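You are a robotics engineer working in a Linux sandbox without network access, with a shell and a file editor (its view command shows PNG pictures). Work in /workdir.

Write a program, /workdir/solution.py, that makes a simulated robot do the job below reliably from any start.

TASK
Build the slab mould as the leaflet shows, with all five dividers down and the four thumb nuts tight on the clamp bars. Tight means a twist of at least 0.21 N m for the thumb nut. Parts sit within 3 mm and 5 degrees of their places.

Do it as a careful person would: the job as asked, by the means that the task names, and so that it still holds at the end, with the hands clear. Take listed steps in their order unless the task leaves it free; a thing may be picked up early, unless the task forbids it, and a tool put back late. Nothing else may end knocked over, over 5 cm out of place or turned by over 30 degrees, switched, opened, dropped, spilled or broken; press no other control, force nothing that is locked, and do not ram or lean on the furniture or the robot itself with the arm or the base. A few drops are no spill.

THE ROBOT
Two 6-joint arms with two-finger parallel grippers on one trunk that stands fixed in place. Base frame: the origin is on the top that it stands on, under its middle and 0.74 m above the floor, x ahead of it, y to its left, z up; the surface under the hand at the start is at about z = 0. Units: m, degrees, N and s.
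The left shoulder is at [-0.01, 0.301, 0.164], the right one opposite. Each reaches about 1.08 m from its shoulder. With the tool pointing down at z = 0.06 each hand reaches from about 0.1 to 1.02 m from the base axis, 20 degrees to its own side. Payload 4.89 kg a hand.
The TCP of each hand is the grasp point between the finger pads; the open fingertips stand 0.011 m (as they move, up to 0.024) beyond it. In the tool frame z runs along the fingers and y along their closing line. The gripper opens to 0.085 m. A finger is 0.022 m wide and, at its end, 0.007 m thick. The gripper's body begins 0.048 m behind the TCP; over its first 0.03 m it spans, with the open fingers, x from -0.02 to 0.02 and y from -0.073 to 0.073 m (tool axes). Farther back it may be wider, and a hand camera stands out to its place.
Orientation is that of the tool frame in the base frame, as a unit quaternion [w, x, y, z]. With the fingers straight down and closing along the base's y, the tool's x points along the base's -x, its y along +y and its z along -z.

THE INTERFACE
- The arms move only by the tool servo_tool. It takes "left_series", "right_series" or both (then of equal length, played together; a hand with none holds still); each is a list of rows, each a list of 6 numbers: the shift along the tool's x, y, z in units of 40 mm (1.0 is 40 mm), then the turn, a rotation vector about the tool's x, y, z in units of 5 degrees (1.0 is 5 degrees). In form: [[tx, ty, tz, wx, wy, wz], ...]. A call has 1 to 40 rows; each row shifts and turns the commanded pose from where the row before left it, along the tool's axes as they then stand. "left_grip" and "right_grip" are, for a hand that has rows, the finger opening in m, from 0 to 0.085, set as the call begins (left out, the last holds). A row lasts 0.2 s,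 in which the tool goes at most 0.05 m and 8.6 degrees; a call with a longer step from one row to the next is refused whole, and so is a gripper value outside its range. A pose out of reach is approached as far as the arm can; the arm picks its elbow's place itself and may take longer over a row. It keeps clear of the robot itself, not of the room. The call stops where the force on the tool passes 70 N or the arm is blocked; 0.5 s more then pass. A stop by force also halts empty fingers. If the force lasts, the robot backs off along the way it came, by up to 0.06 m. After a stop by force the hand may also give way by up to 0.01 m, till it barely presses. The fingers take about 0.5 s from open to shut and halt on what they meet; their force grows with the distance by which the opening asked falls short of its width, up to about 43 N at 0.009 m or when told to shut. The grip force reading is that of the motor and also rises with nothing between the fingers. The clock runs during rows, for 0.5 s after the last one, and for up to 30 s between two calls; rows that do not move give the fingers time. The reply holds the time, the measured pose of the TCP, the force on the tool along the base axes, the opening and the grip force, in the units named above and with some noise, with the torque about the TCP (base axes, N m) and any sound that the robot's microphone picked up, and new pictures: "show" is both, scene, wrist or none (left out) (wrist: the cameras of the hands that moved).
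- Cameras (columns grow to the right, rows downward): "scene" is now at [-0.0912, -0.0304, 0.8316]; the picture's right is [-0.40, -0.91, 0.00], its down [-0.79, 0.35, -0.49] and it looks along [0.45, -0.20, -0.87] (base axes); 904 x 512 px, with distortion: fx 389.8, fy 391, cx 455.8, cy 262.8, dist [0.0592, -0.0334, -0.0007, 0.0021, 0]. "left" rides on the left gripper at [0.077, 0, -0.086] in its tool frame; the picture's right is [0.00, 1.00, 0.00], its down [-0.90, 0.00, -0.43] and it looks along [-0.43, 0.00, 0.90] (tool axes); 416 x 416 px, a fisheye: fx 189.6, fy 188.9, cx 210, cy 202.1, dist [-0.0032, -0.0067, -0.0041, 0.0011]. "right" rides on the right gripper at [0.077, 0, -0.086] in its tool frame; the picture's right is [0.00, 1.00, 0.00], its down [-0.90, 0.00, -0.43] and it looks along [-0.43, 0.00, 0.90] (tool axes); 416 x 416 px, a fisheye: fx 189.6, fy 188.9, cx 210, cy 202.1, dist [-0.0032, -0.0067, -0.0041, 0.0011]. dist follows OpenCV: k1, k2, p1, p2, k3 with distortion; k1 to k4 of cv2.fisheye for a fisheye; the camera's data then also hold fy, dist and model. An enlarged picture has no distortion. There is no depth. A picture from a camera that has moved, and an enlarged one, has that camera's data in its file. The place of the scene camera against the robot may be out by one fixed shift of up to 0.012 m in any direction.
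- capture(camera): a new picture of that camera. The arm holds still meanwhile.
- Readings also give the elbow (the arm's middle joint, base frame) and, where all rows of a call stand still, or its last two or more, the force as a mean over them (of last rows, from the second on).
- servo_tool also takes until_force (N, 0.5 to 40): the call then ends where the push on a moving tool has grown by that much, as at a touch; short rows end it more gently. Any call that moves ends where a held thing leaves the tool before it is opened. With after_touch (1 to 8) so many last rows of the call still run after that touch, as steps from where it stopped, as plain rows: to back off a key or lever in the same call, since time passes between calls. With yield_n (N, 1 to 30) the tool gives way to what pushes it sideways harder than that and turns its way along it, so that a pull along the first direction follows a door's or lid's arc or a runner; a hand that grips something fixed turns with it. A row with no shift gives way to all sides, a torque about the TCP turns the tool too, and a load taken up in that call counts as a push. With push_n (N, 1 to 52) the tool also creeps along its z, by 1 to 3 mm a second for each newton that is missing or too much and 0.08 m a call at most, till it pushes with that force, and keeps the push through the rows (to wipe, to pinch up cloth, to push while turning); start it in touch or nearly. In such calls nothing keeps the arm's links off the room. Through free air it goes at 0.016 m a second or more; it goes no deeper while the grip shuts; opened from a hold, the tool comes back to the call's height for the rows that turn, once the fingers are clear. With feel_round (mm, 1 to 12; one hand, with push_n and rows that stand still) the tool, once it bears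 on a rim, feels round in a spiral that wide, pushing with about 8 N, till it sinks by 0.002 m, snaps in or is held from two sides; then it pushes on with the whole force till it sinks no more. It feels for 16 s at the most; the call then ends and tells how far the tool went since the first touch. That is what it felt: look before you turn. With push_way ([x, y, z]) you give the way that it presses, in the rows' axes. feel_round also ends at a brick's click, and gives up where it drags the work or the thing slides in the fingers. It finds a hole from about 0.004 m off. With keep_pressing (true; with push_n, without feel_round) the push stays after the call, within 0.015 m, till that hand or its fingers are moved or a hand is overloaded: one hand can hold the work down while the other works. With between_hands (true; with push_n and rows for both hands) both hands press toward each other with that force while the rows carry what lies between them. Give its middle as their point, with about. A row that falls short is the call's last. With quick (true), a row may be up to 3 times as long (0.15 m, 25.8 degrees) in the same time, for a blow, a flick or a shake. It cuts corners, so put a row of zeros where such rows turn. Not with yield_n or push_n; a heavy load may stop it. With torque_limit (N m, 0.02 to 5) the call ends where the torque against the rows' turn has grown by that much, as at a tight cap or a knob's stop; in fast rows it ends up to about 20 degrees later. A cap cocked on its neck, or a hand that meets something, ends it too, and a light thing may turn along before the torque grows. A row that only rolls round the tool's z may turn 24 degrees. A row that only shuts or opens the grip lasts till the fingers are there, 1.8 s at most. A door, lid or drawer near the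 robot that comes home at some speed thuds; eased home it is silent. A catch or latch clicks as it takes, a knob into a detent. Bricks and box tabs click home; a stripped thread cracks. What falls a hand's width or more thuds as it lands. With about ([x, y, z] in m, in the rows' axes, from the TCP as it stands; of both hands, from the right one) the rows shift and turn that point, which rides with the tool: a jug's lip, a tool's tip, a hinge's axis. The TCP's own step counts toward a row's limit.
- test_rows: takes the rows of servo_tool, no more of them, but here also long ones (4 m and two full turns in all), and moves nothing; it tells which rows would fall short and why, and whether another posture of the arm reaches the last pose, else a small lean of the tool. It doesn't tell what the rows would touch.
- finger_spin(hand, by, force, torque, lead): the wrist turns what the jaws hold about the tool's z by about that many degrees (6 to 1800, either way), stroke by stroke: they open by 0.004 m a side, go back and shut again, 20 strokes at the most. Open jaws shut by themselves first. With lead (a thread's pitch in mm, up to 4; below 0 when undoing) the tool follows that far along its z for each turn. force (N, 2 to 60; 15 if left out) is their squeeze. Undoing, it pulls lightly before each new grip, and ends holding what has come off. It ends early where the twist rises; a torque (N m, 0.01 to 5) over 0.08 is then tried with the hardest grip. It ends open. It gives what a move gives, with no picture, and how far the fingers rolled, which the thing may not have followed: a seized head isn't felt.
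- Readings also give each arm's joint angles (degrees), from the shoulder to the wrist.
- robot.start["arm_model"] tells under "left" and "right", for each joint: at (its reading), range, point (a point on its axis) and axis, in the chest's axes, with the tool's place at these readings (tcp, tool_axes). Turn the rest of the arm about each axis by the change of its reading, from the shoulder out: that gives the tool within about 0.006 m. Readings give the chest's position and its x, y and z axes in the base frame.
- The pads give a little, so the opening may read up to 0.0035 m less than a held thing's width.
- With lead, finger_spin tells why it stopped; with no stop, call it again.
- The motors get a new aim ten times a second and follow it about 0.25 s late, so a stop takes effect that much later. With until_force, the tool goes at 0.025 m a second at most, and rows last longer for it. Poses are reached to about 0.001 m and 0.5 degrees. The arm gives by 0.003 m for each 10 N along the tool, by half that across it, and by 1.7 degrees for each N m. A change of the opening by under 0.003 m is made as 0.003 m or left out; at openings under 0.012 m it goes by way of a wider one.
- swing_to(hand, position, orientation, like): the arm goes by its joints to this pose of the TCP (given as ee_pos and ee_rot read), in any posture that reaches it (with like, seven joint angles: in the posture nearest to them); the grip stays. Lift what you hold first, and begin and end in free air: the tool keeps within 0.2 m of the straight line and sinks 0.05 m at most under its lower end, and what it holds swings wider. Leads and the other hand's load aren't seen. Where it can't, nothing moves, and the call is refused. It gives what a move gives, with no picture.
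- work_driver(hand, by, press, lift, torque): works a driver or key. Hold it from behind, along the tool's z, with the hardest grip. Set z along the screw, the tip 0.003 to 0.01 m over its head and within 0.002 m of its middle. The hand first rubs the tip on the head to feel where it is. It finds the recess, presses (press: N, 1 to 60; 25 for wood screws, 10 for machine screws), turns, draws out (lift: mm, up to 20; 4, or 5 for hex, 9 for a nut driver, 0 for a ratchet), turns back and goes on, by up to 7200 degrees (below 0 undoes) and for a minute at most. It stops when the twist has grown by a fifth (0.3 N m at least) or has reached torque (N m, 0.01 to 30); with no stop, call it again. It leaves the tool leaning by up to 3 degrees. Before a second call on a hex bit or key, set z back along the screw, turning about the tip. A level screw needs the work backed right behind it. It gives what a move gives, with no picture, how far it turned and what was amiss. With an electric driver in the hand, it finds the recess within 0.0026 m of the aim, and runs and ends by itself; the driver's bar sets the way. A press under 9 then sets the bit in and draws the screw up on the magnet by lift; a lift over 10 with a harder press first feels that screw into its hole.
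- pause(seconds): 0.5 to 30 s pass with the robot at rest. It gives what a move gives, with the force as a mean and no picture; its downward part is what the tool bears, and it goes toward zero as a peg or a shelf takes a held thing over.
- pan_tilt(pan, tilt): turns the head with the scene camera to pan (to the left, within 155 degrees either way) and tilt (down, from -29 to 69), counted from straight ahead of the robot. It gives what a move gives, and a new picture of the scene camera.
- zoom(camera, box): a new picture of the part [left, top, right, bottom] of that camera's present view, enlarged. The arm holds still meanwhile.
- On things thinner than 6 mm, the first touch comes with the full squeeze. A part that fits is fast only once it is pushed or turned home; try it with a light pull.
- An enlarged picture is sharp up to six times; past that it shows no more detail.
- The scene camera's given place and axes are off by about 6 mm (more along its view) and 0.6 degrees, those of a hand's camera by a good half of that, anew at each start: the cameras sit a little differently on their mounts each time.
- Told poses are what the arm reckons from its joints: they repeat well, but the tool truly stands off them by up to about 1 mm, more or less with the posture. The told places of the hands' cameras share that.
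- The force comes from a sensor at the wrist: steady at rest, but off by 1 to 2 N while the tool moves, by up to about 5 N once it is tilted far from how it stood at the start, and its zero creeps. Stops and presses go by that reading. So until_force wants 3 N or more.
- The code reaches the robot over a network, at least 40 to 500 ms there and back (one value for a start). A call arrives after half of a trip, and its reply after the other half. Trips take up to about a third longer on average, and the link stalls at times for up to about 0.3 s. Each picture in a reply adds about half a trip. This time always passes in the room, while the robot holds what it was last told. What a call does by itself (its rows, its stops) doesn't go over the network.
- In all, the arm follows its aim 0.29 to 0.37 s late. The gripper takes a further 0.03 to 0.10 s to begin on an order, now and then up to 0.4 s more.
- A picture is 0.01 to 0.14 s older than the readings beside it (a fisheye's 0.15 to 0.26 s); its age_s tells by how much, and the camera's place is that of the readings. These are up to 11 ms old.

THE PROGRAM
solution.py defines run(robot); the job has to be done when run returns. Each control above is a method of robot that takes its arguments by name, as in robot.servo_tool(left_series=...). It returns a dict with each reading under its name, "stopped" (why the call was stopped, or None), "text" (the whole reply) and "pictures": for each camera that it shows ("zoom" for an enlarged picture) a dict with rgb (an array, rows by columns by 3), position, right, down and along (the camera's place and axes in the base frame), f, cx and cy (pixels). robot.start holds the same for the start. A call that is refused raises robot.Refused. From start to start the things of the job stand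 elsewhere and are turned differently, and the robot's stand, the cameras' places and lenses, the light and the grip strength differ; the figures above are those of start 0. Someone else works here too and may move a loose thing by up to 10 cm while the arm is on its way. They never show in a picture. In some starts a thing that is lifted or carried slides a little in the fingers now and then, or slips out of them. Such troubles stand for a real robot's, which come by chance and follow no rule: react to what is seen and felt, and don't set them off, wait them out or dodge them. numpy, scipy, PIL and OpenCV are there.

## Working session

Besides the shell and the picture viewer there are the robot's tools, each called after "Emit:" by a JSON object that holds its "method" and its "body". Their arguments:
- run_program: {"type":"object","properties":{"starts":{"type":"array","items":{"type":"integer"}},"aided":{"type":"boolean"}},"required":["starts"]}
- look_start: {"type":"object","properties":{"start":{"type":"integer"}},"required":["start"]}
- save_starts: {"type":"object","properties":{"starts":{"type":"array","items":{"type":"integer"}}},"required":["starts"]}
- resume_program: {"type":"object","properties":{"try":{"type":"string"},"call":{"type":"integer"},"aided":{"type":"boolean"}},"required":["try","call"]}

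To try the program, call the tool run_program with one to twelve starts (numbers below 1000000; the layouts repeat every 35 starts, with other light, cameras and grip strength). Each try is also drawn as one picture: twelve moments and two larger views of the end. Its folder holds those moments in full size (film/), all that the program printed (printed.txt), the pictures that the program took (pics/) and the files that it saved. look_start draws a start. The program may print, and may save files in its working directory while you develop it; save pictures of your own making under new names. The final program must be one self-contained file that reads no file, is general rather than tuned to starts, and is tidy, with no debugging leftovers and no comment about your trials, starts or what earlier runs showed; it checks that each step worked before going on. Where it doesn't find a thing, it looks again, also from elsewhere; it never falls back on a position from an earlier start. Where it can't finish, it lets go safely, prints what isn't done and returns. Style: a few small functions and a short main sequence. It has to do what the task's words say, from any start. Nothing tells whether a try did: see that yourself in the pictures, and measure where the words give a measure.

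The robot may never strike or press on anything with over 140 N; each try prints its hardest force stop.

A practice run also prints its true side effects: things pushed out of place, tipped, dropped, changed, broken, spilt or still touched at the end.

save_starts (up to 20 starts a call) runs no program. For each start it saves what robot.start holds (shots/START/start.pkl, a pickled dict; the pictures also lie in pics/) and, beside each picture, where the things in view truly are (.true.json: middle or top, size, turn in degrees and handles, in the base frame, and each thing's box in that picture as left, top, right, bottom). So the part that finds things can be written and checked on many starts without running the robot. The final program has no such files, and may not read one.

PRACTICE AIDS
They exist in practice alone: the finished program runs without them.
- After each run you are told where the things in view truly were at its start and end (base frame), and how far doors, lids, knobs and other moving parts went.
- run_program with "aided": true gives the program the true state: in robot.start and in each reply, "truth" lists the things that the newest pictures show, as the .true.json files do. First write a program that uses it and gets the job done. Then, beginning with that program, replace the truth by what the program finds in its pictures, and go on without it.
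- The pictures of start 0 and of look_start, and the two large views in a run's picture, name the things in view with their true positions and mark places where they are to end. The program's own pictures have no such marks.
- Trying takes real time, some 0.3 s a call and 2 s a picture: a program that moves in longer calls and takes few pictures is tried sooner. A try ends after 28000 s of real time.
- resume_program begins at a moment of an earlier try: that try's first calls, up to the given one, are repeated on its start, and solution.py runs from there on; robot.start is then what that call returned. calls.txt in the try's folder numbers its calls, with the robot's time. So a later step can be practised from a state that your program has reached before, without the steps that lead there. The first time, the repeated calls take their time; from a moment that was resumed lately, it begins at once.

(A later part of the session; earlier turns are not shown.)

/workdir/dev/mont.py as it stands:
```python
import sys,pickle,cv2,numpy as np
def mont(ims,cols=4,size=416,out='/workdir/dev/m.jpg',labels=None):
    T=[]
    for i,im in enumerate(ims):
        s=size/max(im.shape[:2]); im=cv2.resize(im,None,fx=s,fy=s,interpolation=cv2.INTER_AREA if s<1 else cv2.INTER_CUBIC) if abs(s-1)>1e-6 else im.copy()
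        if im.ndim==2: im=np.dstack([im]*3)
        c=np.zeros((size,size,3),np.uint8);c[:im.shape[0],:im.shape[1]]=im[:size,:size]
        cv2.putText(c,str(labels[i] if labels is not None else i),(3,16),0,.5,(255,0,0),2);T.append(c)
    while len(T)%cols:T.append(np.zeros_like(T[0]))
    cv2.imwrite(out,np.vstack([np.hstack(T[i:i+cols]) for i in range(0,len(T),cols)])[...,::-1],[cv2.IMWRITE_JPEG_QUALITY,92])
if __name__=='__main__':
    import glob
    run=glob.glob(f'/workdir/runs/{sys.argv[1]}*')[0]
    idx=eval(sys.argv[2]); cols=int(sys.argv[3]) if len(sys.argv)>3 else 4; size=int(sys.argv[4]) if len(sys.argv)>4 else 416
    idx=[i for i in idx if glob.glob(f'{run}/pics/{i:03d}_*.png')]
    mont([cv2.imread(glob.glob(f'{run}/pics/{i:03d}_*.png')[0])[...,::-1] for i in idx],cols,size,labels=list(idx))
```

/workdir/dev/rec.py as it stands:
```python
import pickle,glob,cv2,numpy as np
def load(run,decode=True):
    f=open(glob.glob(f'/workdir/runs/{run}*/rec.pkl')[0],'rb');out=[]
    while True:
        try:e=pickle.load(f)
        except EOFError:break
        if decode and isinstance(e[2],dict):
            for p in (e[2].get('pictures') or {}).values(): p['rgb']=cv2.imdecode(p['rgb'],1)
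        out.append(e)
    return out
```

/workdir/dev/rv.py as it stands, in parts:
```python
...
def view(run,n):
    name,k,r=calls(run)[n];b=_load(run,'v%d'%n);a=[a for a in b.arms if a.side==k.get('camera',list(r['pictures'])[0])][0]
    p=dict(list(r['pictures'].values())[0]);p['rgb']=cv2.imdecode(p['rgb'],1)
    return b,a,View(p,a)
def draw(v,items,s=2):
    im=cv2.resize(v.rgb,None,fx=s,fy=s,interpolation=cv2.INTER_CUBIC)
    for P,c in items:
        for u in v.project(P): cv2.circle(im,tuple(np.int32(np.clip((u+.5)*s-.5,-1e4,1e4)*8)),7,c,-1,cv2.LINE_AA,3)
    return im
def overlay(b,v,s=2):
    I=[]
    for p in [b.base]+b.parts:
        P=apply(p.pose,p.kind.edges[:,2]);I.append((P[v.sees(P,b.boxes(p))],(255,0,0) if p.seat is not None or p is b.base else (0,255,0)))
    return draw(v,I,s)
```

```bash
cd /workdir && cat dev/ln.sh; ls runs | tail -15; dev/ln.sh 037_start69 225 345 | cut -c1-220
```

```text
#!/bin/sh
# ln.sh run from to
awk -v a=$2 -v b=$3 '/^   # /{n=$2} n>=a&&n<=b' /workdir/runs/$1/o.txt | sed 's/  */ /g; s/-0\.0 /0 /g; s/ 0\.0 / 0 /g; s/-\?0\.0\]/0]/g' | cut -c1-${4:-150}
036_start36
036_start38
036_start41
036_start45
036_start67
037_start102
037_start44
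037_start49
037_start50
037_start56
037_start58
037_start61
037_start69
037_start70
037_start80
 # 225 t369 R 1 LOOK [349.8 -98.6 380.0 | 0 0.2 0.2] F -0.61 0.5 0.01 M -0.04 -0.08 0 w85.2 
 # 226 t370 R 5 grip=0.085 [469.9 -248.9 379.7 | 0 0.2 0.3] F -0.2 0.3 -0.4 M -0.03 -0.03 -0.01 w85.2 
 # 227 t371 R 1 LOOK [469.8 -248.9 379.6 | 0 0.2 0.2] F -0.14 0.48 -0.44 M -0.01 -0.01 -0.01 w85.2 
 # 228 t373 R 5 grip=0.085 [349.4 -398.2 379.4 | 0 0.0 0.3] F 0.1 -0.3 -0.2 M 0.05 0.03 0 w85.2 
 # 229 t374 R 1 LOOK [349.6 -398.2 379.5 | 0 0.2 0.3] F 0.35 -0.09 -0.31 M 0.01 0.05 0.01 w85.2 
 # 230 t376 R 5 grip=0.085 [469.6 -548.8 379.4 | 0 0.2 0.3] F -0.4 0.5 -0.8 M -0.07 -0.06 -0.01 w85.2 
 # 231 t377 R 1 LOOK [469.7 -548.7 379.1 | 0 0.2 0.3] F -0.36 0.66 -0.59 M -0.08 -0.03 0 w85.2 
 # 232 t378 R 5 grip=0.085 [348.6 -699.0 378.9 | 0 0.0 0.3] F -0.1 0.1 -0.7 M -0.01 0 0.02 w85.2 
 # 233 t379 R 1 LOOK [349.3 -698.7 379.0 | 0 0.2 0.2] F 0.1 0.28 -0.73 M -0.02 0.03 0.02 w85.2 
 # 234 t382 R 3 grip=0.085 [468.5 -717.3 378.6 | 0 0.1 0.2] F 0.1 0.3 -0.5 M -0.04 0.01 0 w85.2 
 # 235 t383 R 1 LOOK [469.6 -717.7 378.9 | 0 0.2 0.2] F 0.12 0.25 -0.56 M -0.03 -0.01 -0.01 w85.2 
 # 236 t385 R 3 grip=0.085 [349.7 -716.7 379.0 | 0 -0.1 0.3] F 0.5 0.4 -0.1 M -0.03 0.1 -0.01 w85.2 
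 # 237 t386 R 1 LOOK [350.0 -716.8 378.9 | 0 0.2 0.3] F 0.31 0.27 -0.27 M 0.01 0.02 0 w85.2 
 cands 0.56[330. 255. 13.] t89 0.55[378. 256. 3.] t79 0.55[378. 256. 3.] t79 0.45[ 418. -136. 15.] t13 0.45[ 419. -123. 17.] t11
 # 238 t403 R 16 grip=0.085 [399.4 -125.0 239.1 | 18.3 0.5 -0.2] F 0 0.4 -0.6 M -0.04 -0.03 0.01 w85.2 
 # 239 t404 R 1 LOOK [399.9 -125.3 239.6 | 18.3 0.3 0.1] F -0.5 -0.05 -0.69 M 0.04 -0.1 0.01 w85.2 
 # 240 t405 R 2 grip=0.085 [460.3 -190.4 239.0 | 18.3 0.2 0.3] F -0.5 0.5 -0.3 M -0.07 -0.08 -0.02 w85.2 
 # 241 t406 R 1 LOOK [460.0 -190.1 239.0 | 18.2 0.1 0.1] F -0.5 0.49 -0.29 M -0.06 -0.08 -0.01 w85.2 
 # 242 t407 R 2 grip=0.085 [540.4 -152.1 239.3 | 18.2 0.3 0.1] F -0.6 0.1 -0.6 M -0.02 -0.09 -0.02 w85.2 
 # 243 t408 R 1 LOOK [540.0 -152.3 239.3 | 18.3 0.1 0.1] F -0.68 -0.04 -0.3 M -0.03 -0.08 -0.01 w85.2 
 # 244 t409 R 2 grip=0.085 [528.9 -64.3 239.4 | 18.2 0.1 -0.2] F 0.2 0.2 -0.3 M -0.01 0.04 0 w85.2 
 # 245 t410 R 1 LOOK [529.1 -64.7 239.6 | 18.2 0.1 0.1] F 0.09 0.05 -0.33 M 0 0.06 0 w85.2 
 # 246 t411 R 2 grip=0.085 [442.5 -48.0 239.4 | 18.2 -0.1 0] F 0.7 0.1 -0.3 M 0.02 0.1 0 w85.2 
 # 247 t412 R 1 LOOK [443.0 -48.0 239.4 | 18.2 0.1 0.1] F 0.73 0.16 -0.51 M 0.02 0.08 -0.01 w85.2 
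 cands 0.60[379. 259. 2.] t81 0.59[380. 262. 2.] t85 0.57[ 416. -151. 18.] t12 0.57[376. 246. 12.] t1 0.56[376. 250. 12.] t1
 # 248 t419 R 3 grip=0.085 [454.0 -155.6 239.2 | 25.3 -0.2 0.3] F 0.2 0.2 -0.5 M -0.04 0.05 -0.01 w85.2 
 # 249 t420 R 1 LOOK [454.3 -155.5 239.2 | 25.4 -0.1 0] F 0.04 0.31 -0.54 M -0.01 0.04 -0.01 w85.2 
 # 250 t421 R 2 grip=0.085 [454.5 -66.8 239.7 | 25.4 0.1 -0.2] F -0.2 0.2 -0.4 M 0.01 -0.03 0 w85.2 
 # 251 t422 R 1 LOOK [454.4 -66.9 239.7 | 25.4 -0.1 0] F -0.06 -0.01 -0.33 M 0.01 -0.05 0 w85.2 
 # 252 t423 R 2 grip=0.085 [370.2 -39.6 240.1 | 25.3 -0.2 0.1] F 0 0.0 -0.5 M 0.01 0.01 0.01 w85.2 
 # 253 t424 R 1 LOOK [370.6 -39.7 240.0 | 25.4 -0.1 0.2] F 0.08 0.17 -0.48 M -0.03 0.01 0.02 w85.2 
 # 254 t425 R 2 grip=0.085 [318.5 -111.9 239.3 | 25.4 -0.2 0.4] F 0.3 0.4 -0.8 M -0.03 0.04 0 w85.2 
 # 255 t426 R 1 LOOK [318.6 -111.4 239.6 | 25.3 -0.1 0.2] F 0.31 0.45 -0.67 M -0.05 0.03 -0.01 w85.2 
 # 256 t427 R 2 grip=0.085 [369.8 -182.6 239.5 | 25.4 0 0.4] F -0.5 0.9 -0.3 M -0.13 -0.07 -0.01 w85.2 
 # 257 t428 R 1 LOOK [370.0 -182.4 239.4 | 25.4 -0.1 0.2] F -0.31 0.89 -0.33 M -0.17 -0.03 -0.01 w85.2 
 cands 0.60[330. 256. 13.] t89 0.60[330. 257. 12.] t89 0.59[380. 259. 9.] t89 0.59[380. 257. 13.] t90 0.59[380. 258. 8.] t90
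!! TROUBLE a fallen end board is not to be seen
> back_off
===== end board call 257 t 428.2 cpu 80
> look_round
 # 258 t435 L 1 grip=0.085 [440.2 409.4 378.6 | 0 0.0 0.1] F 0.22 -0.19 0.04 M 0.05 0.06 -0.01 w85.2 
 # 259 t436 L 1 LOOK [440.2 409.4 378.6 | 0 0.0 0.1] F 0.2 -0.19 0.04 M 0.04 0.06 -0.01 w85.2 
 # 260 t438 R 4 grip=0.085 [369.9 -182.9 380.0 | 0 -0.2 0.2] F 0.3 0.7 -0.8 M -0.08 0.03 -0.01 w85.2 
 # 261 t439 R 1 LOOK [370.1 -182.8 379.7 | 0.1 -0.2 0.2] F 0.25 0.52 -0.91 M -0.08 0.02 -0.02 w85.2 
 # 262 t440 R 2 [423.9 -209.9 380.0 | 10.0 0.1 0.2] F -0.2 0.8 -0.8 M -0.11 -0.05 0.01 w85.2 
 # 263 t443 L 12 grip=0.085 [319.3 -21.1 379.8 | 0 -0.1 0.3] F 0.5 -0.2 0.2 M 0.01 0.1 0 w85.2 
 # 264 t444 L 1 LOOK [319.4 -20.9 379.8 | -0.1 0 0.1] F 0.47 -0.13 0.17 M 0 0.14 0 w85.2 
 # 265 t446 L 5 grip=0.085 [460.0 129.0 379.7 | -0.1 0.1 -0.1] F 0.4 -0.3 -0.3 M 0.03 0.06 -0.03 w85.2 
 # 266 t447 L 1 LOOK [459.8 128.6 379.6 | -0.1 0 0.1] F 0.31 -0.36 -0.2 M 0.03 0.06 -0.03 w85.2 
 # 267 t449 L 5 grip=0.085 [319.6 258.7 379.1 | 0 -0.2 -0.1] F 0.5 -0.5 -0.2 M 0.07 0.11 0 w85.2 
 # 268 t450 L 1 LOOK [320.0 258.6 379.1 | -0.1 0 0.1] F 0.42 -0.5 -0.27 M 0.09 0.09 -0.01 w85.2 
 # 269 t451 L 5 grip=0.085 [440.6 399.2 379.4 | -0.1 0.1 -0.1] F 0 -0.5 0 M 0.06 0.02 -0.01 w85.2 
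 # 270 t452 L 1 LOOK [440.4 399.0 379.3 | 0 0.0 0.1] F -0.2 -0.54 0.05 M 0.03 -0.01 0 w85.2 
 # 271 t454 R 4 grip=0.085 [350.0 -77.9 379.6 | -0.1 -0.1 0] F 0.5 0.2 -0.8 M 0 0.06 -0.03 w85.2 
 # 272 t455 R 1 LOOK [349.9 -78.0 379.6 | 0 0.0 0.2] F 0.32 0.26 -1.06 M -0.03 0.03 -0.02 w85.2 
 # 273 t456 R 5 grip=0.085 [469.9 -227.9 379.0 | 0 0.1 0.5] F -0.3 0.4 -0.3 M -0.07 -0.03 -0.01 w85.2 
 # 274 t457 R 1 LOOK [469.9 -227.7 379.2 | 0 0.0 0.2] F -0.23 0.6 -0.39 M -0.06 -0.05 -0.01 w85.2 
 # 275 t459 R 5 grip=0.085 [349.7 -377.6 378.8 | 0 -0.2 0.5] F 0.6 0.8 -0.5 M -0.09 0.08 0 w85.2 
 # 276 t460 R 1 LOOK [350.0 -377.7 378.8 | 0 0.0 0.2] F 0.58 0.59 -0.6 M -0.08 0.07 0.01 w85.2 
 # 277 t462 R 5 grip=0.085 [470.2 -528.8 378.9 | 0 0.1 0.3] F -0.1 -0.1 -0.6 M 0.01 -0.02 0 w85.2 
 # 278 t462 R 1 LOOK [470.0 -528.3 378.6 | 0 0.0 0.2] F -0.28 0.36 -0.51 M -0.06 -0.04 0 w85.2 
 # 279 t464 R 5 grip=0.085 [349.6 -677.7 378.5 | 0 -0.2 0.3] F 0 1.1 -0.1 M -0.14 0 -0.01 w85.2 
 # 280 t465 R 1 LOOK [349.6 -677.6 378.6 | 0 0.0 0.2] F 0.26 1.16 -0.38 M -0.12 0.05 -0.01 w85.2 
 # 281 t467 R 3 grip=0.085 [469.7 -717.7 379.9 | -0.1 0 -0.1] F -0.2 0.7 -0.4 M -0.08 -0.04 0 w85.2 
 # 282 t469 R 1 LOOK [470.5 -718.0 380.1 | -0.1 0.1 -0.1] F -0.15 0.71 -0.24 M -0.02 -0.01 -0.01 w85.2 
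 # 283 t470 R 3 grip=0.085 [350.2 -717.7 380.8 | -0.1 -0.2 -0.1] F 0.3 0 -0.8 M 0.01 0.06 0 w85.2 
 # 284 t471 R 1 LOOK [350.5 -717.9 380.7 | -0.1 0.1 -0.1] F 0.59 0.2 -0.84 M -0.01 0.1 0 w85.2 
 room [541.7 -309.3 130.0 | -1.0 30.0 0] [636.7 -311.0 130.0 | -1.0 -8.7 0] [551.0 758.5 130.0 | 0 30.0 0] [646.0 758.5 130.0 | 0 -8.7 0] [1192.0 0 0.
 base [274.7 -131.5 0 | -6.0 0 0] clutter 1883
 stock side board
 stock end board [262.4 9.8 0 | -0.5 0 0]
 stock long divider [274.7 -503.9 6.0 | -31.9 0 0] [256.6 -531.6 6.0 | -31.8 0 0]
 stock cross divider [206.0 -610.1 6.0 | -31.7 0 0] [242.4 -555.0 6.0 | -32.3 0 0] [222.5 -583.9 6.0 | -31.9 0 0]
 stock clamp bar [284.5 -689.4 0 | -0.2 0 0] [144.9 -734.7 0 | 3.2 0 0]
 stock thumb nut [299.5 124.3 0 | 0 0.0 0] [406.9 -757.6 0 | 0 0.0 0] [406.9 88.0 0 | 0 0.0 0] [548.9 -618.6 0 | 0 0 0]
===== end board call 284 t 471.4 cpu 105
> inspect grip 1.1 left end board[262.4 9.8 0 | -0.5 0 0] hand[0.0 0 53.0 | 0 0.0 0] o26
 # 285 t495 L 13 grip=0.06 [261.6 9.2 137.2 | -0.6 -0.1 0] F 0.2 -0.2 0.1 M 0.01 0.07 0.01 w60.4 
 # 286 t496 L 1 LOOK [261.8 9.2 137.3 | -0.6 -0.1 0] F 0.35 -0.12 0.03 M -0.03 0.05 0.01 w60.4 
 confirm thumb nut[299.2 124.8 0 | 0 0 0] 0.97
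 confirm end board[262.8 10.0 0 | -0.4 0 0] 1.00
> take grip 1.1 left end board[262.8 10.0 0 | -0.4 0 0] hand[0.0 0 53.0 | 0 0.0 0] o26
 # 287 t497 L 2 grip=0.026 [262.6 9.8 92.5 | -0.6 -0.1 0] F 0.2 -0.2 0.1 M 0.01 0.04 -0.01 w26.4 
 # 288 t499 L 1 until_force=6 [262.6 9.7 52.4 | -0.6 -0.1 0] F 0.1 -0.1 0.6 M 0 0.05 -0.02 w26.4 
 # 289 t500 L 1 LOOK [262.5 9.7 52.4 | -0.6 -0.1 0] F 0.36 -0.24 0.44 M 0 0.08 0 w26.4 
 confirm end board[263.0 10.1 0 | -0.4 0 0] 0.98
 # 290 t501 L 1 grip=0.0 [262.5 9.7 52.5 | -0.6 -0.1 0] F 0.1 -0.32 0.68 M 0.04 0.01 0 w12.0 
 # 291 t502 L 1 LOOK [262.5 9.7 52.5 | -0.6 -0.1 0] F 0.15 -0.42 0.35 M 0.08 0.05 -0.02 w12.0 
 # 292 t506 L 2 until_force=12 [262.1 10.1 137.4 | -0.6 -0.1 0] F 0.1 0 -1.1 M -0.02 0.05 -0.02 w12.0 
> build_in plan 1.3 slot0 turn0 grip 1.1 left end board[263.0 10.1 0 | -0.4 0 0] hand[0.0 0 53.0 | 0 0.0 0] o26
 # 293 t509 R 9 [330.4 -742.1 380.5 | -70.0 0 0] F 0.1 0.7 -0.4 M -0.08 0.01 0 w85.2 
 # 294 t512 L 13 [151.1 -118.6 177.6 | -96.0 -0.2 0] F 0.3 0.1 -0.8 M -0.04 0.07 -0.01 w12.0 
 # 295 t513 L 1 [191.9 -122.5 160.1 | -95.8 -0.2 -0.1] F -0.2 0 -1.0 M -0.01 -0.01 -0.02 w12.0 
 # 296 t514 L 1 LOOK [191.7 -122.6 160.4 | -95.8 -0.2 0] F -0.34 -0.08 -0.91 M -0.03 -0.05 -0.02 w12.0 
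 hold [0.7 0.1 -57.0 | 0 0 0] 0.91
 mould 0.90 [274.2 -131.9 0 | -6.0 0 0] s1(0.1 -0.2 0.0) s0(1.6 -1.1 0.0) e1(1.0 2.0 -0.4)
 err [0.2 39.3 32.4 | -0.5 -0.2 0]
 # 297 t515 L 2 [152.0 -118.6 128.2 | -95.4 -0.1 0.1] F 0.1 -0.3 -0.6 M 0.03 0.03 -0.01 w12.0 
 # 298 t516 L 1 LOOK [152.2 -118.6 128.5 | -95.4 -0.1 -0.1] F 0.21 -0.29 -0.68 M 0.02 0.05 -0.01 w12.0 
 err [-0.2 -0.3 0.5 | 0 0.0 0]
 # 299 t517 L 1 until_force=6 [152.1 -118.5 122.0 | -95.4 -0.1 0.1] F 0 0.2 -0.2 M -0.09 0 -0.01 w12.0 STOP touch 
 # 300 t518 L 1 LOOK [152.1 -118.5 122.0 | -95.4 -0.1 -0.1] F -0.24 0.14 -0.43 M -0.04 0 -0.01 w12.0 
> wiggle left 0.001 0.002 -0.000
 # 301 t525 L 30 [152.1 -118.8 119.6 | -95.4 -0.7 0.1] F 0.51 0.28 4.38 M -0.36 0.08 -0.02 w12.0 
 # 302 t526 L 2 [152.1 -118.8 119.5 | -95.4 -0.7 0.1] F 0.46 0.16 4.28 M -0.31 0.05 -0.03 w12.0 
> wiggle left 0.001 0.004 -0.001
 # 303 t533 L 30 [152.5 -117.4 116.2 | -95.3 -0.7 0.3] F 1.53 0.19 4.03 M -0.43 -0.01 0.02 w12.0 
 # 304 t534 L 2 [152.4 -117.4 116.2 | -95.4 -0.6 0.2] F 1.39 0.26 4.03 M -0.4 0.02 0.01 w12.0 
!! TROUBLE a end board does not find its way in
> back_off
 # 305 t537 L 2 until_force=15 [152.0 -116.9 179.4 | -95.4 -0.1 0.1] F 0.1 -0.1 -1.2 M -0.01 0.05 -0.03 w12.0 
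===== end board call 305 t 537.3 cpu 106
> put_aside grip 1.1 left end board[191.7 -123.5 103.4 | -95.9 -0.2 0] hand[0.0 0 53.0 | 0 0.0 0] o26
> set_down grip 1.1 left end board[153.0 -117.2 41.8 | -95.5 0 0] hand[0.0 0 53.0 | 0 0.0 0] o26 [200.0 50.0 0 | 0 0.0 0]
 # 306 t541 L 12 [199.6 50.2 176.6 | 0.2 -0.1 -0.2] F 0.1 -0.5 -0.5 M 0.07 0.05 -0.01 w12.0 
 # 307 t542 L 2 [199.6 49.9 101.5 | 0.1 -0.1 -0.2] F 0.1 0.3 -0.2 M -0.06 0.04 0 w12.0 
 # 308 t545 L 2 until_force=8 [199.6 49.6 55.6 | 0.1 0.3 -0.2] F 0.2 -0.2 0.6 M 0.01 -0.07 -0.04 w12.0 STOP touch 
 # 309 t546 L 1 LOOK [199.6 49.7 55.6 | 0.1 0.3 -0.2] F -0.02 0.09 0.58 M 0 -0.04 -0.02 w12.0 
 # 310 t547 L 1 grip=0.026 [199.4 49.7 55.6 | 0.1 -0.1 -0.5] F 0.1 -0.11 0.35 M 0.04 0.04 -0.01 w26.0 
 # 311 t548 L 1 [199.3 50.5 100.3 | 0.1 -0.2 -0.2] F 0.2 -0.2 0 M 0.04 0.03 -0.02 w26.0 
 # 312 t549 L 1 grip=0.06 [199.3 50.5 140.9 | 0.1 -0.2 -0.2] F 0.2 0.5 -0.1 M -0.07 0.04 -0.04 w60.0 
===== end board call 312 t 548.6 cpu 106
> inspect grip 0.2 left end board[200.0 50.0 0 | 0 0.0 0] hand[0.0 0 53.0 | 0 0.0 0] o26
 # 313 t550 L 2 grip=0.06 [199.2 50.4 138.3 | 0.1 -0.2 -0.1] F 0.3 0.2 0.2 M -0.02 0.05 -0.02 w60.0 
 # 314 t551 L 1 LOOK [199.1 50.5 138.3 | 0.1 -0.2 -0.1] F 0.36 0.1 0.31 M -0.02 0.05 -0.01 w60.0 
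 confirm end board[199.7 49.9 0 | 0.2 0 0] 1.00
> take grip 0.2 left end board[199.7 49.9 0 | 0.2 0 0] hand[0.0 0 53.0 | 0 0.0 0] o26
 # 315 t552 L 2 grip=0.026 [199.5 50.3 93.6 | 0.1 -0.2 -0.1] F 0.1 0.1 0.4 M -0.01 0.03 -0.01 w26.0 
 # 316 t554 L 1 until_force=6 [199.5 50.2 53.1 | 0.1 -0.2 -0.1] F 0.1 -0.3 0.6 M 0.05 0.05 -0.01 w26.0 
 # 317 t555 L 1 LOOK [199.5 50.2 53.2 | 0.1 -0.2 -0.1] F 0.12 -0.41 0.4 M 0.06 0.07 -0.01 w26.0 
 confirm end board[199.9 50.0 0 | 0.1 0 0] 0.98
 # 318 t557 L 1 grip=0.0 [199.5 50.2 53.3 | 0.1 -0.2 -0.2] F 0.11 -0.28 0.85 M 0.07 0.05 -0.02 w12.0 
 # 319 t558 L 1 LOOK [199.5 50.2 53.3 | 0.1 -0.2 -0.2] F 0.25 -0.35 0.51 M 0.06 0.04 0 w12.0 
 # 320 t562 L 2 until_force=12 [199.1 50.5 138.0 | 0.1 0.2 0] F -0.1 -0.3 -1.2 M 0.03 0.01 -0.05 w12.0 
> build_in plan 0.4 slot0 turn0 grip 0.2 left end board[199.9 50.0 0 | 0.1 0 0] hand[0.0 0 53.0 | 0 0.0 0] o26
 # 321 t565 L 14 [151.8 -118.4 178.6 | -96.0 0.2 -0.2] F 0.2 -0.2 -0.4 M 0.01 0.04 -0.02 w12.0 
 # 322 t566 L 1 [191.6 -122.9 161.8 | -95.9 0.2 -0.2] F -0.2 0.2 -0.5 M -0.05 -0.02 -0.02 w12.0 
 # 323 t567 L 1 LOOK [191.4 -122.6 161.8 | -95.9 0.1 -0.2] F -0.42 -0.02 -0.54 M -0.05 -0.03 -0.01 w12.0 
 hold [0.7 0 -53.2 | -0.1 0 0] 0.94
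 mould 0.95 [274.2 -131.9 0 | -6.1 0 0] s1(0 -0.2 0.1) s0(1.8 -1.0 0.1) e1(0.8 1.9 -0.5)
 err [0.0 38.6 37.6 | -0.4 0.2 -0.2]
 # 324 t568 L 2 [152.8 -119.3 124.2 | -95.4 -0.1 0.7] F 0.7 -0.2 -0.5 M 0.05 0.11 -0.01 w12.0 
 # 325 t569 L 1 LOOK [152.9 -119.3 124.1 | -95.4 -0.1 0.7] F 0.65 -0.16 -0.55 M 0.04 0.09 -0.01 w12.0 
 err [0.7 0.6 -0.1 | 0.1 0 0.5]
 # 326 t570 L 1 [152.9 -119.4 123.9 | -95.4 0.1 0.1] F 0.3 0 -0.7 M 0 0.06 -0.01 w12.0 
 # 327 t571 L 1 LOOK [153.0 -119.3 123.8 | -95.4 0.1 0.1] F 0.37 -0.11 -0.65 M 0.04 0.08 -0.01 w12.0 
 err [0.5 0.3 -0.4 | 0.1 0.2 0.1]
 # 328 t572 L 1 until_force=6 [153.1 -119.8 119.0 | -95.4 -0.1 0.1] F 0.2 -0.5 0.3 M -0.01 0.01 0 w12.0 STOP touch 
 # 329 t573 L 1 LOOK [153.1 -119.6 118.8 | -95.4 -0.2 0.1] F 0.08 -0.09 0.37 M 0.02 0.02 -0.03 w12.0 
> wiggle left 0.001 0.002 -0.000
 # 330 t580 L 30 [152.9 -119.6 116.2 | -95.4 -0.8 0.2] F 0.41 1.82 4.94 M -0.4 0.05 0 w12.0 
 # 331 t581 L 2 [152.9 -119.7 116.1 | -95.4 -1.0 0.2] F 0.33 1.76 4.84 M -0.45 0.07 -0.01 w12.0 
> wiggle left 0.001 0.004 -0.001
 # 332 t588 L 30 [153.3 -118.0 112.9 | -95.3 -1.0 0.3] F 1.93 -1.04 3.82 M -0.39 0 0.05 w12.0 
 # 333 t589 L 2 [153.3 -118.2 112.6 | -95.4 -0.9 0.3] F 1.57 -0.71 3.87 M -0.31 0.01 0.03 w12.0 
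!! TROUBLE a end board does not find its way in
> back_off
 # 334 t592 L 2 until_force=15 [152.3 -117.6 175.8 | -95.4 -0.2 0.1] F 0 -0.2 -0.8 M 0.01 0.02 -0.02 w12.0 
===== end board call 334 t 592.0 cpu 107
> put_aside grip 0.2 left end board[191.1 -123.1 108.6 | -96.0 0.2 -0.2] hand[0.0 0 53.0 | 0 0.0 0] o26
> set_down grip 0.2 left end board[153.4 -118.1 38.6 | -95.5 0 0] hand[0.0 0 53.0 | 0 0.0 0] o26 [200.0 50.0 0 | 0 0.0 0]
 # 335 t596 L 12 [199.7 49.9 176.8 | -0.2 -0.1 -0.1] F -0.2 -0.5 -0.8 M 0.08 -0.01 -0.02 w12.0 
 # 336 t597 L 2 [199.6 50.7 102.0 | 0.1 0 0] F 0.4 -0.1 0 M 0.01 0.06 -0.01 w12.0 
 # 337 t600 L 2 until_force=8 [200.3 49.8 52.6 | 0.2 0.3 0] F 0.2 -0.3 1.5 M -0.01 -0.09 -0.02 w12.0 STOP touch 
 # 338 t601 L 1 LOOK [199.3 50.3 52.5 | 0.1 0.3 0] F 0.25 -0.48 0.66 M 0.04 0 -0.01 w12.0 
 # 339 t602 L 1 grip=0.026 [199.3 50.3 52.4 | 0.2 0.3 0] F 0.14 -0.44 0.27 M 0.07 0.03 -0.01 w26.0 
 # 340 t603 L 1 [199.8 50.0 97.2 | 0.2 0.2 -0.1] F -0.2 0.1 -0.3 M 0.02 -0.02 -0.03 w26.0 
 # 341 t605 L 1 grip=0.06 [199.5 50.1 137.9 | 0.2 0.3 -0.1] F 0.1 -0.3 -0.7 M 0.04 0.04 -0.03 w60.0 
===== end board call 341 t 604.7 cpu 108
> inspect grip 0.2 left end board[200.0 50.0 0 | 0 0.0 0] hand[0.0 0 53.0 | 0 0.0 0] o26
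 # 342 t606 L 3 grip=0.06 [199.4 50.1 138.3 | 0.2 0.3 0] F 0.5 -0.3 0.1 M 0.03 0.1 -0.02 w60.0 
 # 343 t607 L 1 LOOK [199.4 50.2 138.3 | 0.2 0.3 -0.1] F 0.36 -0.14 0.46 M 0.01 0.05 -0.02 w60.0 
 confirm end board[199.5 50.7 0 | 0.2 0 0] 1.00
> take grip 0.2 left end board[199.5 50.7 0 | 0.2 0 0] hand[0.0 0 53.0 | 0 0.0 0] o26
 # 344 t608 L 2 grip=0.026 [199.4 51.0 93.5 | 0.2 0 0] F 0.1 -0.5 0.5 M 0.06 0.03 -0.02 w26.0 
 # 345 t611 L 1 until_force=6 [199.2 50.6 53.1 | 0.2 0 0] F 0 -0.4 0.5 M 0.05 0.02 -0.02 w26.0 
```

```bash
cd /workdir && cat dev/rv.py; ls runs/037_start69*; cat runs/037_start69*/printed.txt | tail -80 | cut -c1-400
```

```text
from core import *
from core import _load,_e6 as e6;load_ck=_load
from rec import load
from mont import mont
np.set_printoptions(precision=3,suppress=True,linewidth=170)
_R={}
def calls(run):
    if run not in _R:
        R=load(run,False);n=R[0][1].get('call',0);_R[run]={n+i:e for i,e in enumerate(R)}
    return _R[run]
def view(run,n):
    name,k,r=calls(run)[n];b=_load(run,'v%d'%n);a=[a for a in b.arms if a.side==k.get('camera',list(r['pictures'])[0])][0]
    p=dict(list(r['pictures'].values())[0]);p['rgb']=cv2.imdecode(p['rgb'],1)
    return b,a,View(p,a)
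def draw(v,items,s=2):
    im=cv2.resize(v.rgb,None,fx=s,fy=s,interpolation=cv2.INTER_CUBIC)
    for P,c in items:
        for u in v.project(P): cv2.circle(im,tuple(np.int32(np.clip((u+.5)*s-.5,-1e4,1e4)*8)),7,c,-1,cv2.LINE_AA,3)
    return im
def overlay(b,v,s=2):
    I=[]
    for p in [b.base]+b.parts:
        P=apply(p.pose,p.kind.edges[:,2]);I.append((P[v.sees(P,b.boxes(p))],(255,0,0) if p.seat is not None or p is b.base else (0,255,0)))
    return draw(v,I,s)
calls.txt
ck.pkl
film
film.png
o.txt
pics
printed.txt
rec.pkl
solution.py
```

```bash
cd /workdir && awk '/^   # /{n=$2} /mould|mount|slide|build_in|excess|TROUBLE/{print n": "$0}' runs/037_start69/o.txt | sed 's/  */ /g' | cut -c1-170 | head -70
```

```text
24: mount [2.4 4.6 -7.7 | 0.1 -0.1 -0.1] [278.4 -279.6 0.0 | -6.2 0.0 0.0]
31: mount [-0.5 1.8 1.2 | -0.5 -0.2 -0.3] [279.0 -280.0 0.0 | -6.0 0.0 0.0]
40: > build_in plan 0.4 slot1 turn0 grip 0.2 right side board[330.2 -31.8 0.0 | -179.1 0.0 0.0] hand[0.0 0.0 53.0 | 180.0 0.0 0.0] o40
43: mould 0.97 [278.5 -280.1 0.0 | -6.3 0.0 0.0]
54: excess -0.1
56: mould 0.99 [278.6 -280.3 0.0 | -6.2 0.0 0.0] s1(0.2 0.1 -0.0)
56: > slide grip 0.2 right side board[288.9 -184.0 16.0 | 173.8 0.0 0.0] hand[0.0 0.0 53.0 | 180.0 0.0 0.0] o40 [278.6 -260.3 0.0 | 8.8 0.0 0.0]
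58: mould 0.93 [278.8 -280.2 0.0 | -6.2 0.0 0.0] s1(0.2 0.1 0.1)
68: mould 0.97 [273.1 -261.8 0.0 | 4.9 0.0 0.0] s1(0.4 0.0 0.2)
68: > slide grip 0.2 right side board[264.4 -165.2 16.0 | -174.9 0.0 0.0] hand[0.0 0.0 53.0 | 180.0 0.0 0.0] o40 [288.1 -261.8 0.0 | 4.9 0.0 0.0]
70: mould 0.94 [272.9 -262.0 0.0 | 4.9 0.0 0.0] s1(0.5 -0.1 0.3)
80: mould 0.94 [282.4 -261.8 0.0 | 3.6 0.0 0.0] s1(-0.3 -0.1 0.4)
89: > build_in plan 1.0 slot0 turn0 grip 0.5 left side board[298.0 -101.4 0.0 | 6.2 0.0 0.0] hand[0.0 0.0 53.0 | 0.0 0.0 0.0] o40
93: mould 0.97 [282.5 -261.6 0.0 | 3.8 0.0 0.0] s1(-0.5 -0.2 0.5)
106: excess 0.1
108: mould 0.99 [282.0 -262.1 0.0 | 3.8 0.0 0.0] s1(-0.6 -0.4 0.4) s0(-0.1 -0.3 0.1)
116: > build_in plan 0.4 slot1 turn0 grip 0.2 left end board[257.7 64.9 0.0 | 170.7 0.0 0.0] hand[0.0 0.0 53.0 | 180.0 0.0 0.0] o26
119: mould 0.96 [282.2 -262.5 0.0 | 3.9 0.0 0.0] s1(-0.9 -0.4 0.5) s0(-0.1 -0.4 -0.1)
130: excess 0.3
132: mould 0.97 [282.1 -262.5 0.0 | 3.8 0.0 0.0] s1(-1.2 -0.4 0.5) s0(-0.1 -0.3 0.1) e1(0.4 0.1 -0.3)
132: > slide grip 0.2 right side board[276.9 -165.3 16.0 | -175.7 0.0 0.0] hand[0.0 0.0 53.0 | 180.0 0.0 0.0] o40 [267.1 -182.5 0.0 | -26.2 0.0 0.0]
135: mould 0.95 [281.8 -262.3 0.0 | 3.6 0.0 0.0] s1(-1.0 -0.2 0.5) s0(0.0 -0.3 0.2) e1(0.2 0.2 -0.4)
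145: mould 0.86 [274.3 -186.5 0.0 | -21.5 0.0 0.0] s1(-0.8 -0.1 0.3) s0(0.1 -0.4 0.6) e1(0.1 -0.6 -0.5)
145: > slide grip 0.2 left side board[310.7 -96.4 16.0 | 158.7 0.0 0.0] hand[0.0 0.0 53.0 | 180.0 0.0 0.0] o40 [274.3 -166.5 0.0 | -21.5 0.0 0.0]
148: mould 0.82 [278.0 -187.0 0.0 | -20.9 0.0 0.0] s1(1.3 -0.0 -0.0) s0(1.1 -0.9 0.7) e1(0.4 0.3 -0.3)
158: mould 0.87 [276.0 -168.6 0.0 | -20.3 0.0 0.0] s1(1.3 -0.4 -0.0) s0(1.1 -1.5 0.5) e1(0.6 0.7 -0.2)
158: > slide grip 0.2 left side board[308.6 -76.9 16.0 | 159.7 0.0 0.0] hand[0.0 0.0 53.0 | 180.0 0.0 0.0] o40 [261.0 -188.6 0.0 | -35.3 0.0 0.0]
160: mould 0.93 [276.1 -169.0 0.0 | -20.3 0.0 0.0] s1(1.4 -0.6 -0.0) s0(1.0 -1.7 0.5) e1(0.8 0.7 -0.2)
170: mould 0.88 [268.5 -191.1 0.0 | -30.7 0.0 0.0] s1(1.1 -0.3 -0.3) s0(1.1 -1.3 0.7) e1(1.0 0.7 -0.1)
175: !! TROUBLE a thumb nut is not where it was seen
175: > slide grip 0.2 left side board[317.3 -106.9 16.0 | 149.0 0.0 0.0] hand[0.0 0.0 53.0 | 180.0 0.0 0.0] o40 [283.5 -131.1 0.0 | -0.7 0.0 0.0]
178: mould 0.92 [268.9 -190.8 0.0 | -30.6 0.0 0.0] s1(0.9 -0.2 -0.4) s0(1.0 -1.1 0.6) e1(1.1 0.9 -0.1)
188: mould 0.91 [274.7 -131.5 0.0 | -6.0 0.0 0.0] s1(0.4 -0.2 -0.2) s0(1.4 -1.0 0.2) e1(1.0 1.6 -0.1)
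188: !! TROUBLE no grip on a end board
257: !! TROUBLE a fallen end board is not to be seen
292: > build_in plan 1.3 slot0 turn0 grip 1.1 left end board[263.0 10.1 0.0 | -0.4 0.0 0.0] hand[0.0 0.0 53.0 | 0.0 0.0 0.0] o26
296: mould 0.90 [274.2 -131.9 0.0 | -6.0 0.0 0.0] s1(0.1 -0.2 0.0) s0(1.6 -1.1 0.0) e1(1.0 2.0 -0.4)
304: !! TROUBLE a end board does not find its way in
320: > build_in plan 0.4 slot0 turn0 grip 0.2 left end board[199.9 50.0 0.0 | 0.1 0.0 0.0] hand[0.0 0.0 53.0 | 0.0 0.0 0.0] o26
323: mould 0.95 [274.2 -131.9 0.0 | -6.1 0.0 0.0] s1(-0.0 -0.2 0.1) s0(1.8 -1.0 0.1) e1(0.8 1.9 -0.5)
333: !! TROUBLE a end board does not find its way in
349: > build_in plan 0.4 slot0 turn0 grip 0.2 left end board[199.6 50.6 0.0 | 0.2 0.0 0.0] hand[0.0 0.0 53.0 | 0.0 0.0 0.0] o26
352: mould 0.95 [274.2 -131.8 0.0 | -6.2 0.0 0.0] s1(-0.1 -0.2 0.1) s0(1.9 -1.0 0.2) e1(0.6 1.7 -0.8)
360: !! TROUBLE a end board does not find its way in
376: > build_in plan 0.4 slot0 turn0 grip 0.2 left end board[199.8 51.9 0.0 | 0.1 0.0 0.0] hand[0.0 0.0 53.0 | 0.0 0.0 0.0] o26
379: mould 0.94 [274.3 -131.8 0.0 | -6.3 0.0 0.0] s1(-0.6 -0.3 0.2) s0(2.0 -1.0 0.2) e1(0.2 1.8 -0.8)
387: !! TROUBLE a end board does not find its way in
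403: > build_in plan 0.4 slot0 turn0 grip 0.2 left end board[200.4 50.4 0.0 | -0.1 0.0 0.0] hand[0.0 0.0 53.0 | 0.0 0.0 0.0] o26
406: mould 0.90 [274.1 -132.1 0.0 | -6.3 0.0 0.0] s1(-0.8 -0.3 0.3) s0(2.0 -1.0 0.3) e1(0.1 1.7 -0.7)
418: !! TROUBLE a end board does not find its way in
434: > build_in plan 0.4 slot0 turn0 grip 0.2 left end board[199.6 50.8 0.0 | 0.3 0.0 0.0] hand[0.0 0.0 53.0 | 0.0 0.0 0.0] o26
437: mould 0.91 [274.1 -132.1 0.0 | -6.3 0.0 0.0] s1(-0.9 -0.3 0.3) s0(2.2 -1.0 0.2) e1(0.1 1.6 -0.8)
447: !! TROUBLE a end board does not find its way in
463: > build_in plan 0.4 slot0 turn0 grip 0.2 left end board[200.1 50.5 0.0 | 0.0 0.0 0.0] hand[0.0 0.0 53.0 | 0.0 0.0 0.0] o26
466: mould 0.93 [274.1 -132.0 0.0 | -6.3 0.0 0.0] s1(-0.9 -0.3 0.3) s0(2.4 -1.0 0.3) e1(-0.0 1.5 -0.8)
474: !! TROUBLE a end board does not find its way in
490: > build_in plan 0.4 slot0 turn0 grip 0.2 left end board[200.0 48.6 0.0 | -0.0 0.0 0.0] hand[0.0 0.0 53.0 | 0.0 0.0 0.0] o26
493: mould 0.94 [273.9 -132.1 0.0 | -6.4 0.0 0.0] s1(-0.9 -0.3 0.3) s0(2.5 -1.0 0.3) e1(-0.0 1.4 -0.8)
501: !! TROUBLE a end board does not find its way in
517: > build_in plan 0.4 slot0 turn0 grip 0.2 left end board[199.6 52.0 0.0 | -0.0 0.0 0.0] hand[0.0 0.0 53.0 | 0.0 0.0 0.0] o26
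520: mould 0.94 [274.0 -131.9 0.0 | -6.3 0.0 0.0] s1(-0.9 -0.3 0.4) s0(2.6 -0.9 0.3) e1(-0.0 1.3 -0.8)
528: !! TROUBLE a end board does not find its way in
544: > build_in plan 0.4 slot0 turn0 grip 0.2 left end board[200.5 52.5 0.0 | -0.0 0.0 0.0] hand[0.0 0.0 53.0 | 0.0 0.0 0.0] o26
547: mould 0.95 [273.9 -131.8 0.0 | -6.4 0.0 0.0] s1(-0.9 -0.3 0.4) s0(2.6 -1.0 0.2) e1(-0.0 1.3 -0.8)
559: !! TROUBLE a end board does not find its way in
575: > build_in plan 0.4 slot0 turn0 grip 0.2 left end board[199.2 50.1 0.0 | 0.2 0.0 0.0] hand[0.0 0.0 53.0 | 0.0 0.0 0.0] o26
578: mould 0.95 [273.8 -131.8 0.0 | -6.4 0.0 0.0] s1(-1.0 -0.4 0.4) s0(2.5 -1.2 0.1) e1(-0.0 1.2 -0.8)
588: !! TROUBLE a end board does not find its way in
604: > build_in plan 0.4 slot0 turn0 grip 0.2 left end board[200.2 51.0 0.0 | 0.0 0.0 0.0] hand[0.0 0.0 53.0 | 0.0 0.0 0.0] o26
607: mould 0.94 [273.9 -132.0 0.0 | -6.4 0.0 0.0] s1(-0.8 -0.3 0.4) s0(2.7 -1.1 0.1) e1(0.2 1.0 -0.8)
```

```bash
cd /workdir && dev/ln.sh 037_start44 110 150 170
```

```text
 # 110 t257 L 3 grip=0.0 [268.5 -281.7 110.7 | -77.2 0 0.2] F 0.15 0.09 -0.08 M -0.02 0.01 0 w0.0 
 # 111 t259 L 1 until_force=8 [268.2 -281.6 90.4 | -77.2 0 0.2] F 0 0.3 1.1 M -0.06 -0.01 0.01 w0.0 STOP touch 
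 # 112 t260 L 1 [268.2 -281.6 90.4 | -77.2 0 0.2] F -0.01 0.45 0.61 M -0.06 -0.02 0.01 w0.0 
excess 0.7
 # 113 t262 L 3 grip=0.06 [267.8 -281.6 155.4 | -77.2 -0.1 0.2] F -0.1 0 -0.2 M 0.01 -0.01 0 w60.5 
 # 114 t264 L 1 LOOK [268.2 -281.7 155.0 | -77.2 0 0.2] F 0.02 0.05 -0.25 M 0 0.01 0 w60.5 
 mould 0.99 [359.3 -261.1 0 | -77.1 0 0] s0(-0.2 -0.1 -0.0) s1(1.3 -0.3 -0.3)
===== end board call 114 t 263.7 cpu 33
> inspect grip 0.3 right end board[232.6 39.6 0 | -178.6 0 0] hand[0.0 0 53.0 | 180.0 0 0] o26
 # 115 t268 L 11 [112.4 125.1 379.4 | -59.8 -0.3 0] F -0.3 0.1 0.4 M 0.01 -0.05 0 w60.5 
 # 116 t272 R 14 grip=0.06 [232.9 42.1 138.2 | 1.3 0.1 0] F 0.2 0 0.4 M 0.03 0.04 0.03 w59.8 
 # 117 t273 R 1 LOOK [233.1 42.1 138.4 | 1.3 0.1 0.1] F 0.05 0.01 0.31 M 0 0.03 0.04 w59.8 
 confirm end board[233.5 40.6 0 | -178.7 0 0] 1.00
> take grip 0.3 right end board[233.5 40.6 0 | -178.7 0 0] hand[0.0 0 53.0 | 180.0 0 0] o26
 # 118 t275 R 2 grip=0.026 [234.0 40.0 93.5 | 1.3 0.1 0.1] F -0.2 -0.2 0.7 M 0.03 -0.02 0.04 w25.8 
 # 119 t277 R 1 until_force=6 [233.1 41.0 53.6 | 1.3 0.1 0.1] F -0.1 -0.3 0.5 M 0.06 -0.01 0.03 w25.8 
 # 120 t279 R 1 LOOK [233.1 41.0 53.7 | 1.3 0.1 0.1] F -0.27 -0.34 0.64 M 0.07 -0.03 0.03 w25.8 
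 confirm end board[233.4 40.9 0 | -178.8 0 0] 1.00
 # 121 t281 R 1 grip=0.0 [233.1 40.9 53.7 | 1.3 0.1 0.1] F -0.37 -0.34 0.79 M 0.06 -0.06 0.03 w11.9 
 # 122 t282 R 1 LOOK [233.1 40.9 53.7 | 1.3 0.1 0.1] F -0.36 -0.25 0.59 M 0.07 -0.04 0.03 w11.9 
 # 123 t287 R 2 until_force=12 [233.2 40.4 138.2 | 1.3 0.1 0.1] F -0.2 0 -0.5 M 0.01 -0.03 0.01 w11.9 
> build_in plan 0.4 slot0 turn0 grip 0.3 right end board[233.4 40.9 0 | -178.8 0 0] hand[0.0 0 53.0 | 180.0 0 0] o26
 # 124 t289 R 6 [331.1 -141.9 178.7 | 12.7 0.2 -0.1] F -0.3 0.2 -0.7 M -0.03 -0.03 0.01 w11.9 
 # 125 t290 R 1 [339.8 -181.2 161.6 | 12.9 0 0] F -0.5 0.1 0.3 M -0.01 -0.07 0.01 w11.9 
 # 126 t292 R 1 LOOK [339.8 -180.8 161.1 | 12.9 0 0] F -0.32 0.12 -0.19 M -0.02 -0.01 0.02 w11.9 
 hold [-2.8 0.5 -57.3 | -179.6 0 0] 0.95
 mould 0.95 [360.5 -260.2 0 | -77.3 0 0] s0(-0.5 0 0.0) s1(1.2 0.1 -0.3)
 err [5.9 41.3 32.8 | 0.1 -0.1 0]
 # 127 t293 R 2 [337.1 -138.9 128.7 | 12.9 0 0] F -0.1 -0.4 0.2 M 0.07 0 0.03 w11.9 
 # 128 t295 R 1 LOOK [337.1 -139.0 128.5 | 12.9 0.1 0] F -0.05 -0.3 0.13 M 0.05 0.03 0.03 w11.9 
 err [-0.8 0 0.2 | 0.1 -0.1 0]
 # 129 t296 R 1 until_force=6 [337.1 -139.0 119.7 | 12.9 0 0] F 0 -0.2 0 M 0.04 -0.02 0.04 w11.9 
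 # 130 t298 R 1 LOOK [337.0 -139.0 119.7 | 12.9 0 0] F -0.05 -0.25 0.1 M 0.05 -0.04 0.04 w11.9 
 # 131 t300 R 2 until_force=7 [335.5 -139.4 105.9 | 12.7 0.2 0] F -3.9 -0.7 -0.8 M 0 0.14 0.04 w11.9 STOP touch 
 # 132 t301 R 1 LOOK [335.5 -139.4 105.9 | 12.7 0.2 0] F -3.69 -0.79 -0.98 M 0.01 0.16 0.03 w11.9 
> wiggle right 0.002 0.002
 # 133 t308 R 30 [336.2 -139.8 103.7 | 12.4 -0.1 0] F -5.26 -2.0 2.49 M -0.04 -0.23 -0.06 w11.9 
 # 134 t310 R 1 until_force=12 [335.9 -139.2 92.9 | 12.5 0.1 0] F -2.8 -1.7 1.5 M -0.05 -0.01 0 w11.9 STOP touch 
 # 135 t312 R 1 LOOK [336.0 -139.3 92.8 | 12.6 0.2 0.1] F -4.42 -1.32 1.89 M 0.04 -0.11 0.02 w11.9 
> wiggle right 0.002 0.002
 # 136 t319 R 30 [336.7 -139.0 92.1 | 12.5 0.2 0.1] F -2.65 -0.99 9.29 M -0.02 0.22 -0.03 w11.9 
 # 137 t321 R 1 until_force=18 [337.5 -138.3 81.4 | 12.4 -0.2 0] F -0.2 0 -0.3 M 0.01 -0.02 0.01 w11.9 STOP touch 
 # 138 t323 R 1 LOOK [337.5 -138.2 81.7 | 12.4 -0.2 0] F -0.17 -0.18 -0.27 M 0.04 -0.04 0.01 w11.9 
 # 139 t324 R 1 grip=0.026 [337.5 -138.2 81.7 | 12.9 -0.2 0] F -0.07 -0.05 0.2 M 0.02 0 0.03 w25.8 
 # 140 t326 R 1 [336.8 -138.5 116.5 | 12.9 -0.2 0.1] F -0.1 -0.3 -0.3 M 0.05 0.01 0 w25.8 
 # 141 t327 R 3 grip=0.0 [337.0 -136.8 116.7 | 12.9 -0.2 -0.3] F -0.76 -3.87 0.96 M -0.07 -0.08 0.02 w11.9 
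 # 142 t329 R 1 until_force=8 [337.0 -136.7 116.7 | 12.7 -0.3 -0.5] F 1.0 -1.8 0.7 M -0.02 -0.07 0 w11.9 STOP touch 
 # 143 t330 R 1 [336.8 -136.5 116.8 | 12.7 0.1 -0.5] F 0.32 -4.42 0.91 M -0.16 -0.07 0 w11.9 
 # 144 t332 R 1 until_force=20 [336.4 -136.3 116.1 | 12.7 -0.2 -0.4] F 0.2 -0.3 -0.1 M 0.01 -0.06 0.03 w11.9 STOP touch 
 # 145 t333 R 1 [336.6 -136.1 116.6 | 12.7 -0.1 -0.4] F -0.36 -3.02 0.38 M -0.12 -0.1 0.03 w11.9 
excess 26.8
!! TROUBLE a end board does not sit as it should
> back_off
 # 146 t335 R 1 until_force=15 [336.4 -135.4 150.0 | 12.7 0.1 0.1] F -0.1 0.2 -1.2 M -0.01 -0.03 0 w11.9 
===== end board call 146 t 335.4 cpu 34
> recover end board[333.4 -140.2 16.0 | -167.3 0 0]
 # 147 t338 R 4 grip=0.085 [332.2 -63.2 240.9 | 25.7 -0.1 0.1] F -0.5 -0.3 0 M 0.06 -0.06 0.03 w85.3 
 # 148 t339 R 1 LOOK [332.2 -63.5 240.6 | 25.7 -0.1 0.2] F -0.35 -0.36 0 M 0.05 -0.03 0.03 w85.3 
 # 149 t341 R 2 grip=0.085 [321.6 -150.9 240.3 | 25.7 -0.2 0.4] F -0.1 0.1 0.1 M -0.01 0.01 0.03 w85.3 
 # 150 t342 R 1 LOOK [321.7 -150.6 240.3 | 25.8 -0.1 0.2] F -0.01 0.14 0.1 M -0.03 0.04 0.02 w85.3 
```

```bash
cd /workdir/dev && cat > g1.py <<'E'
from rv import *
b,a,v=view('037_start69',323)
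b2=load_ck('037_start69','v325')
im=overlay(b2,v,3)
im0=draw(v,[],3)
cv2.imwrite('m.jpg',np.hstack([im0[:1000,100:1150],im[:1000,100:1150]])[...,::-1])
E
python3 g1.py
```

```text
(no output)
```

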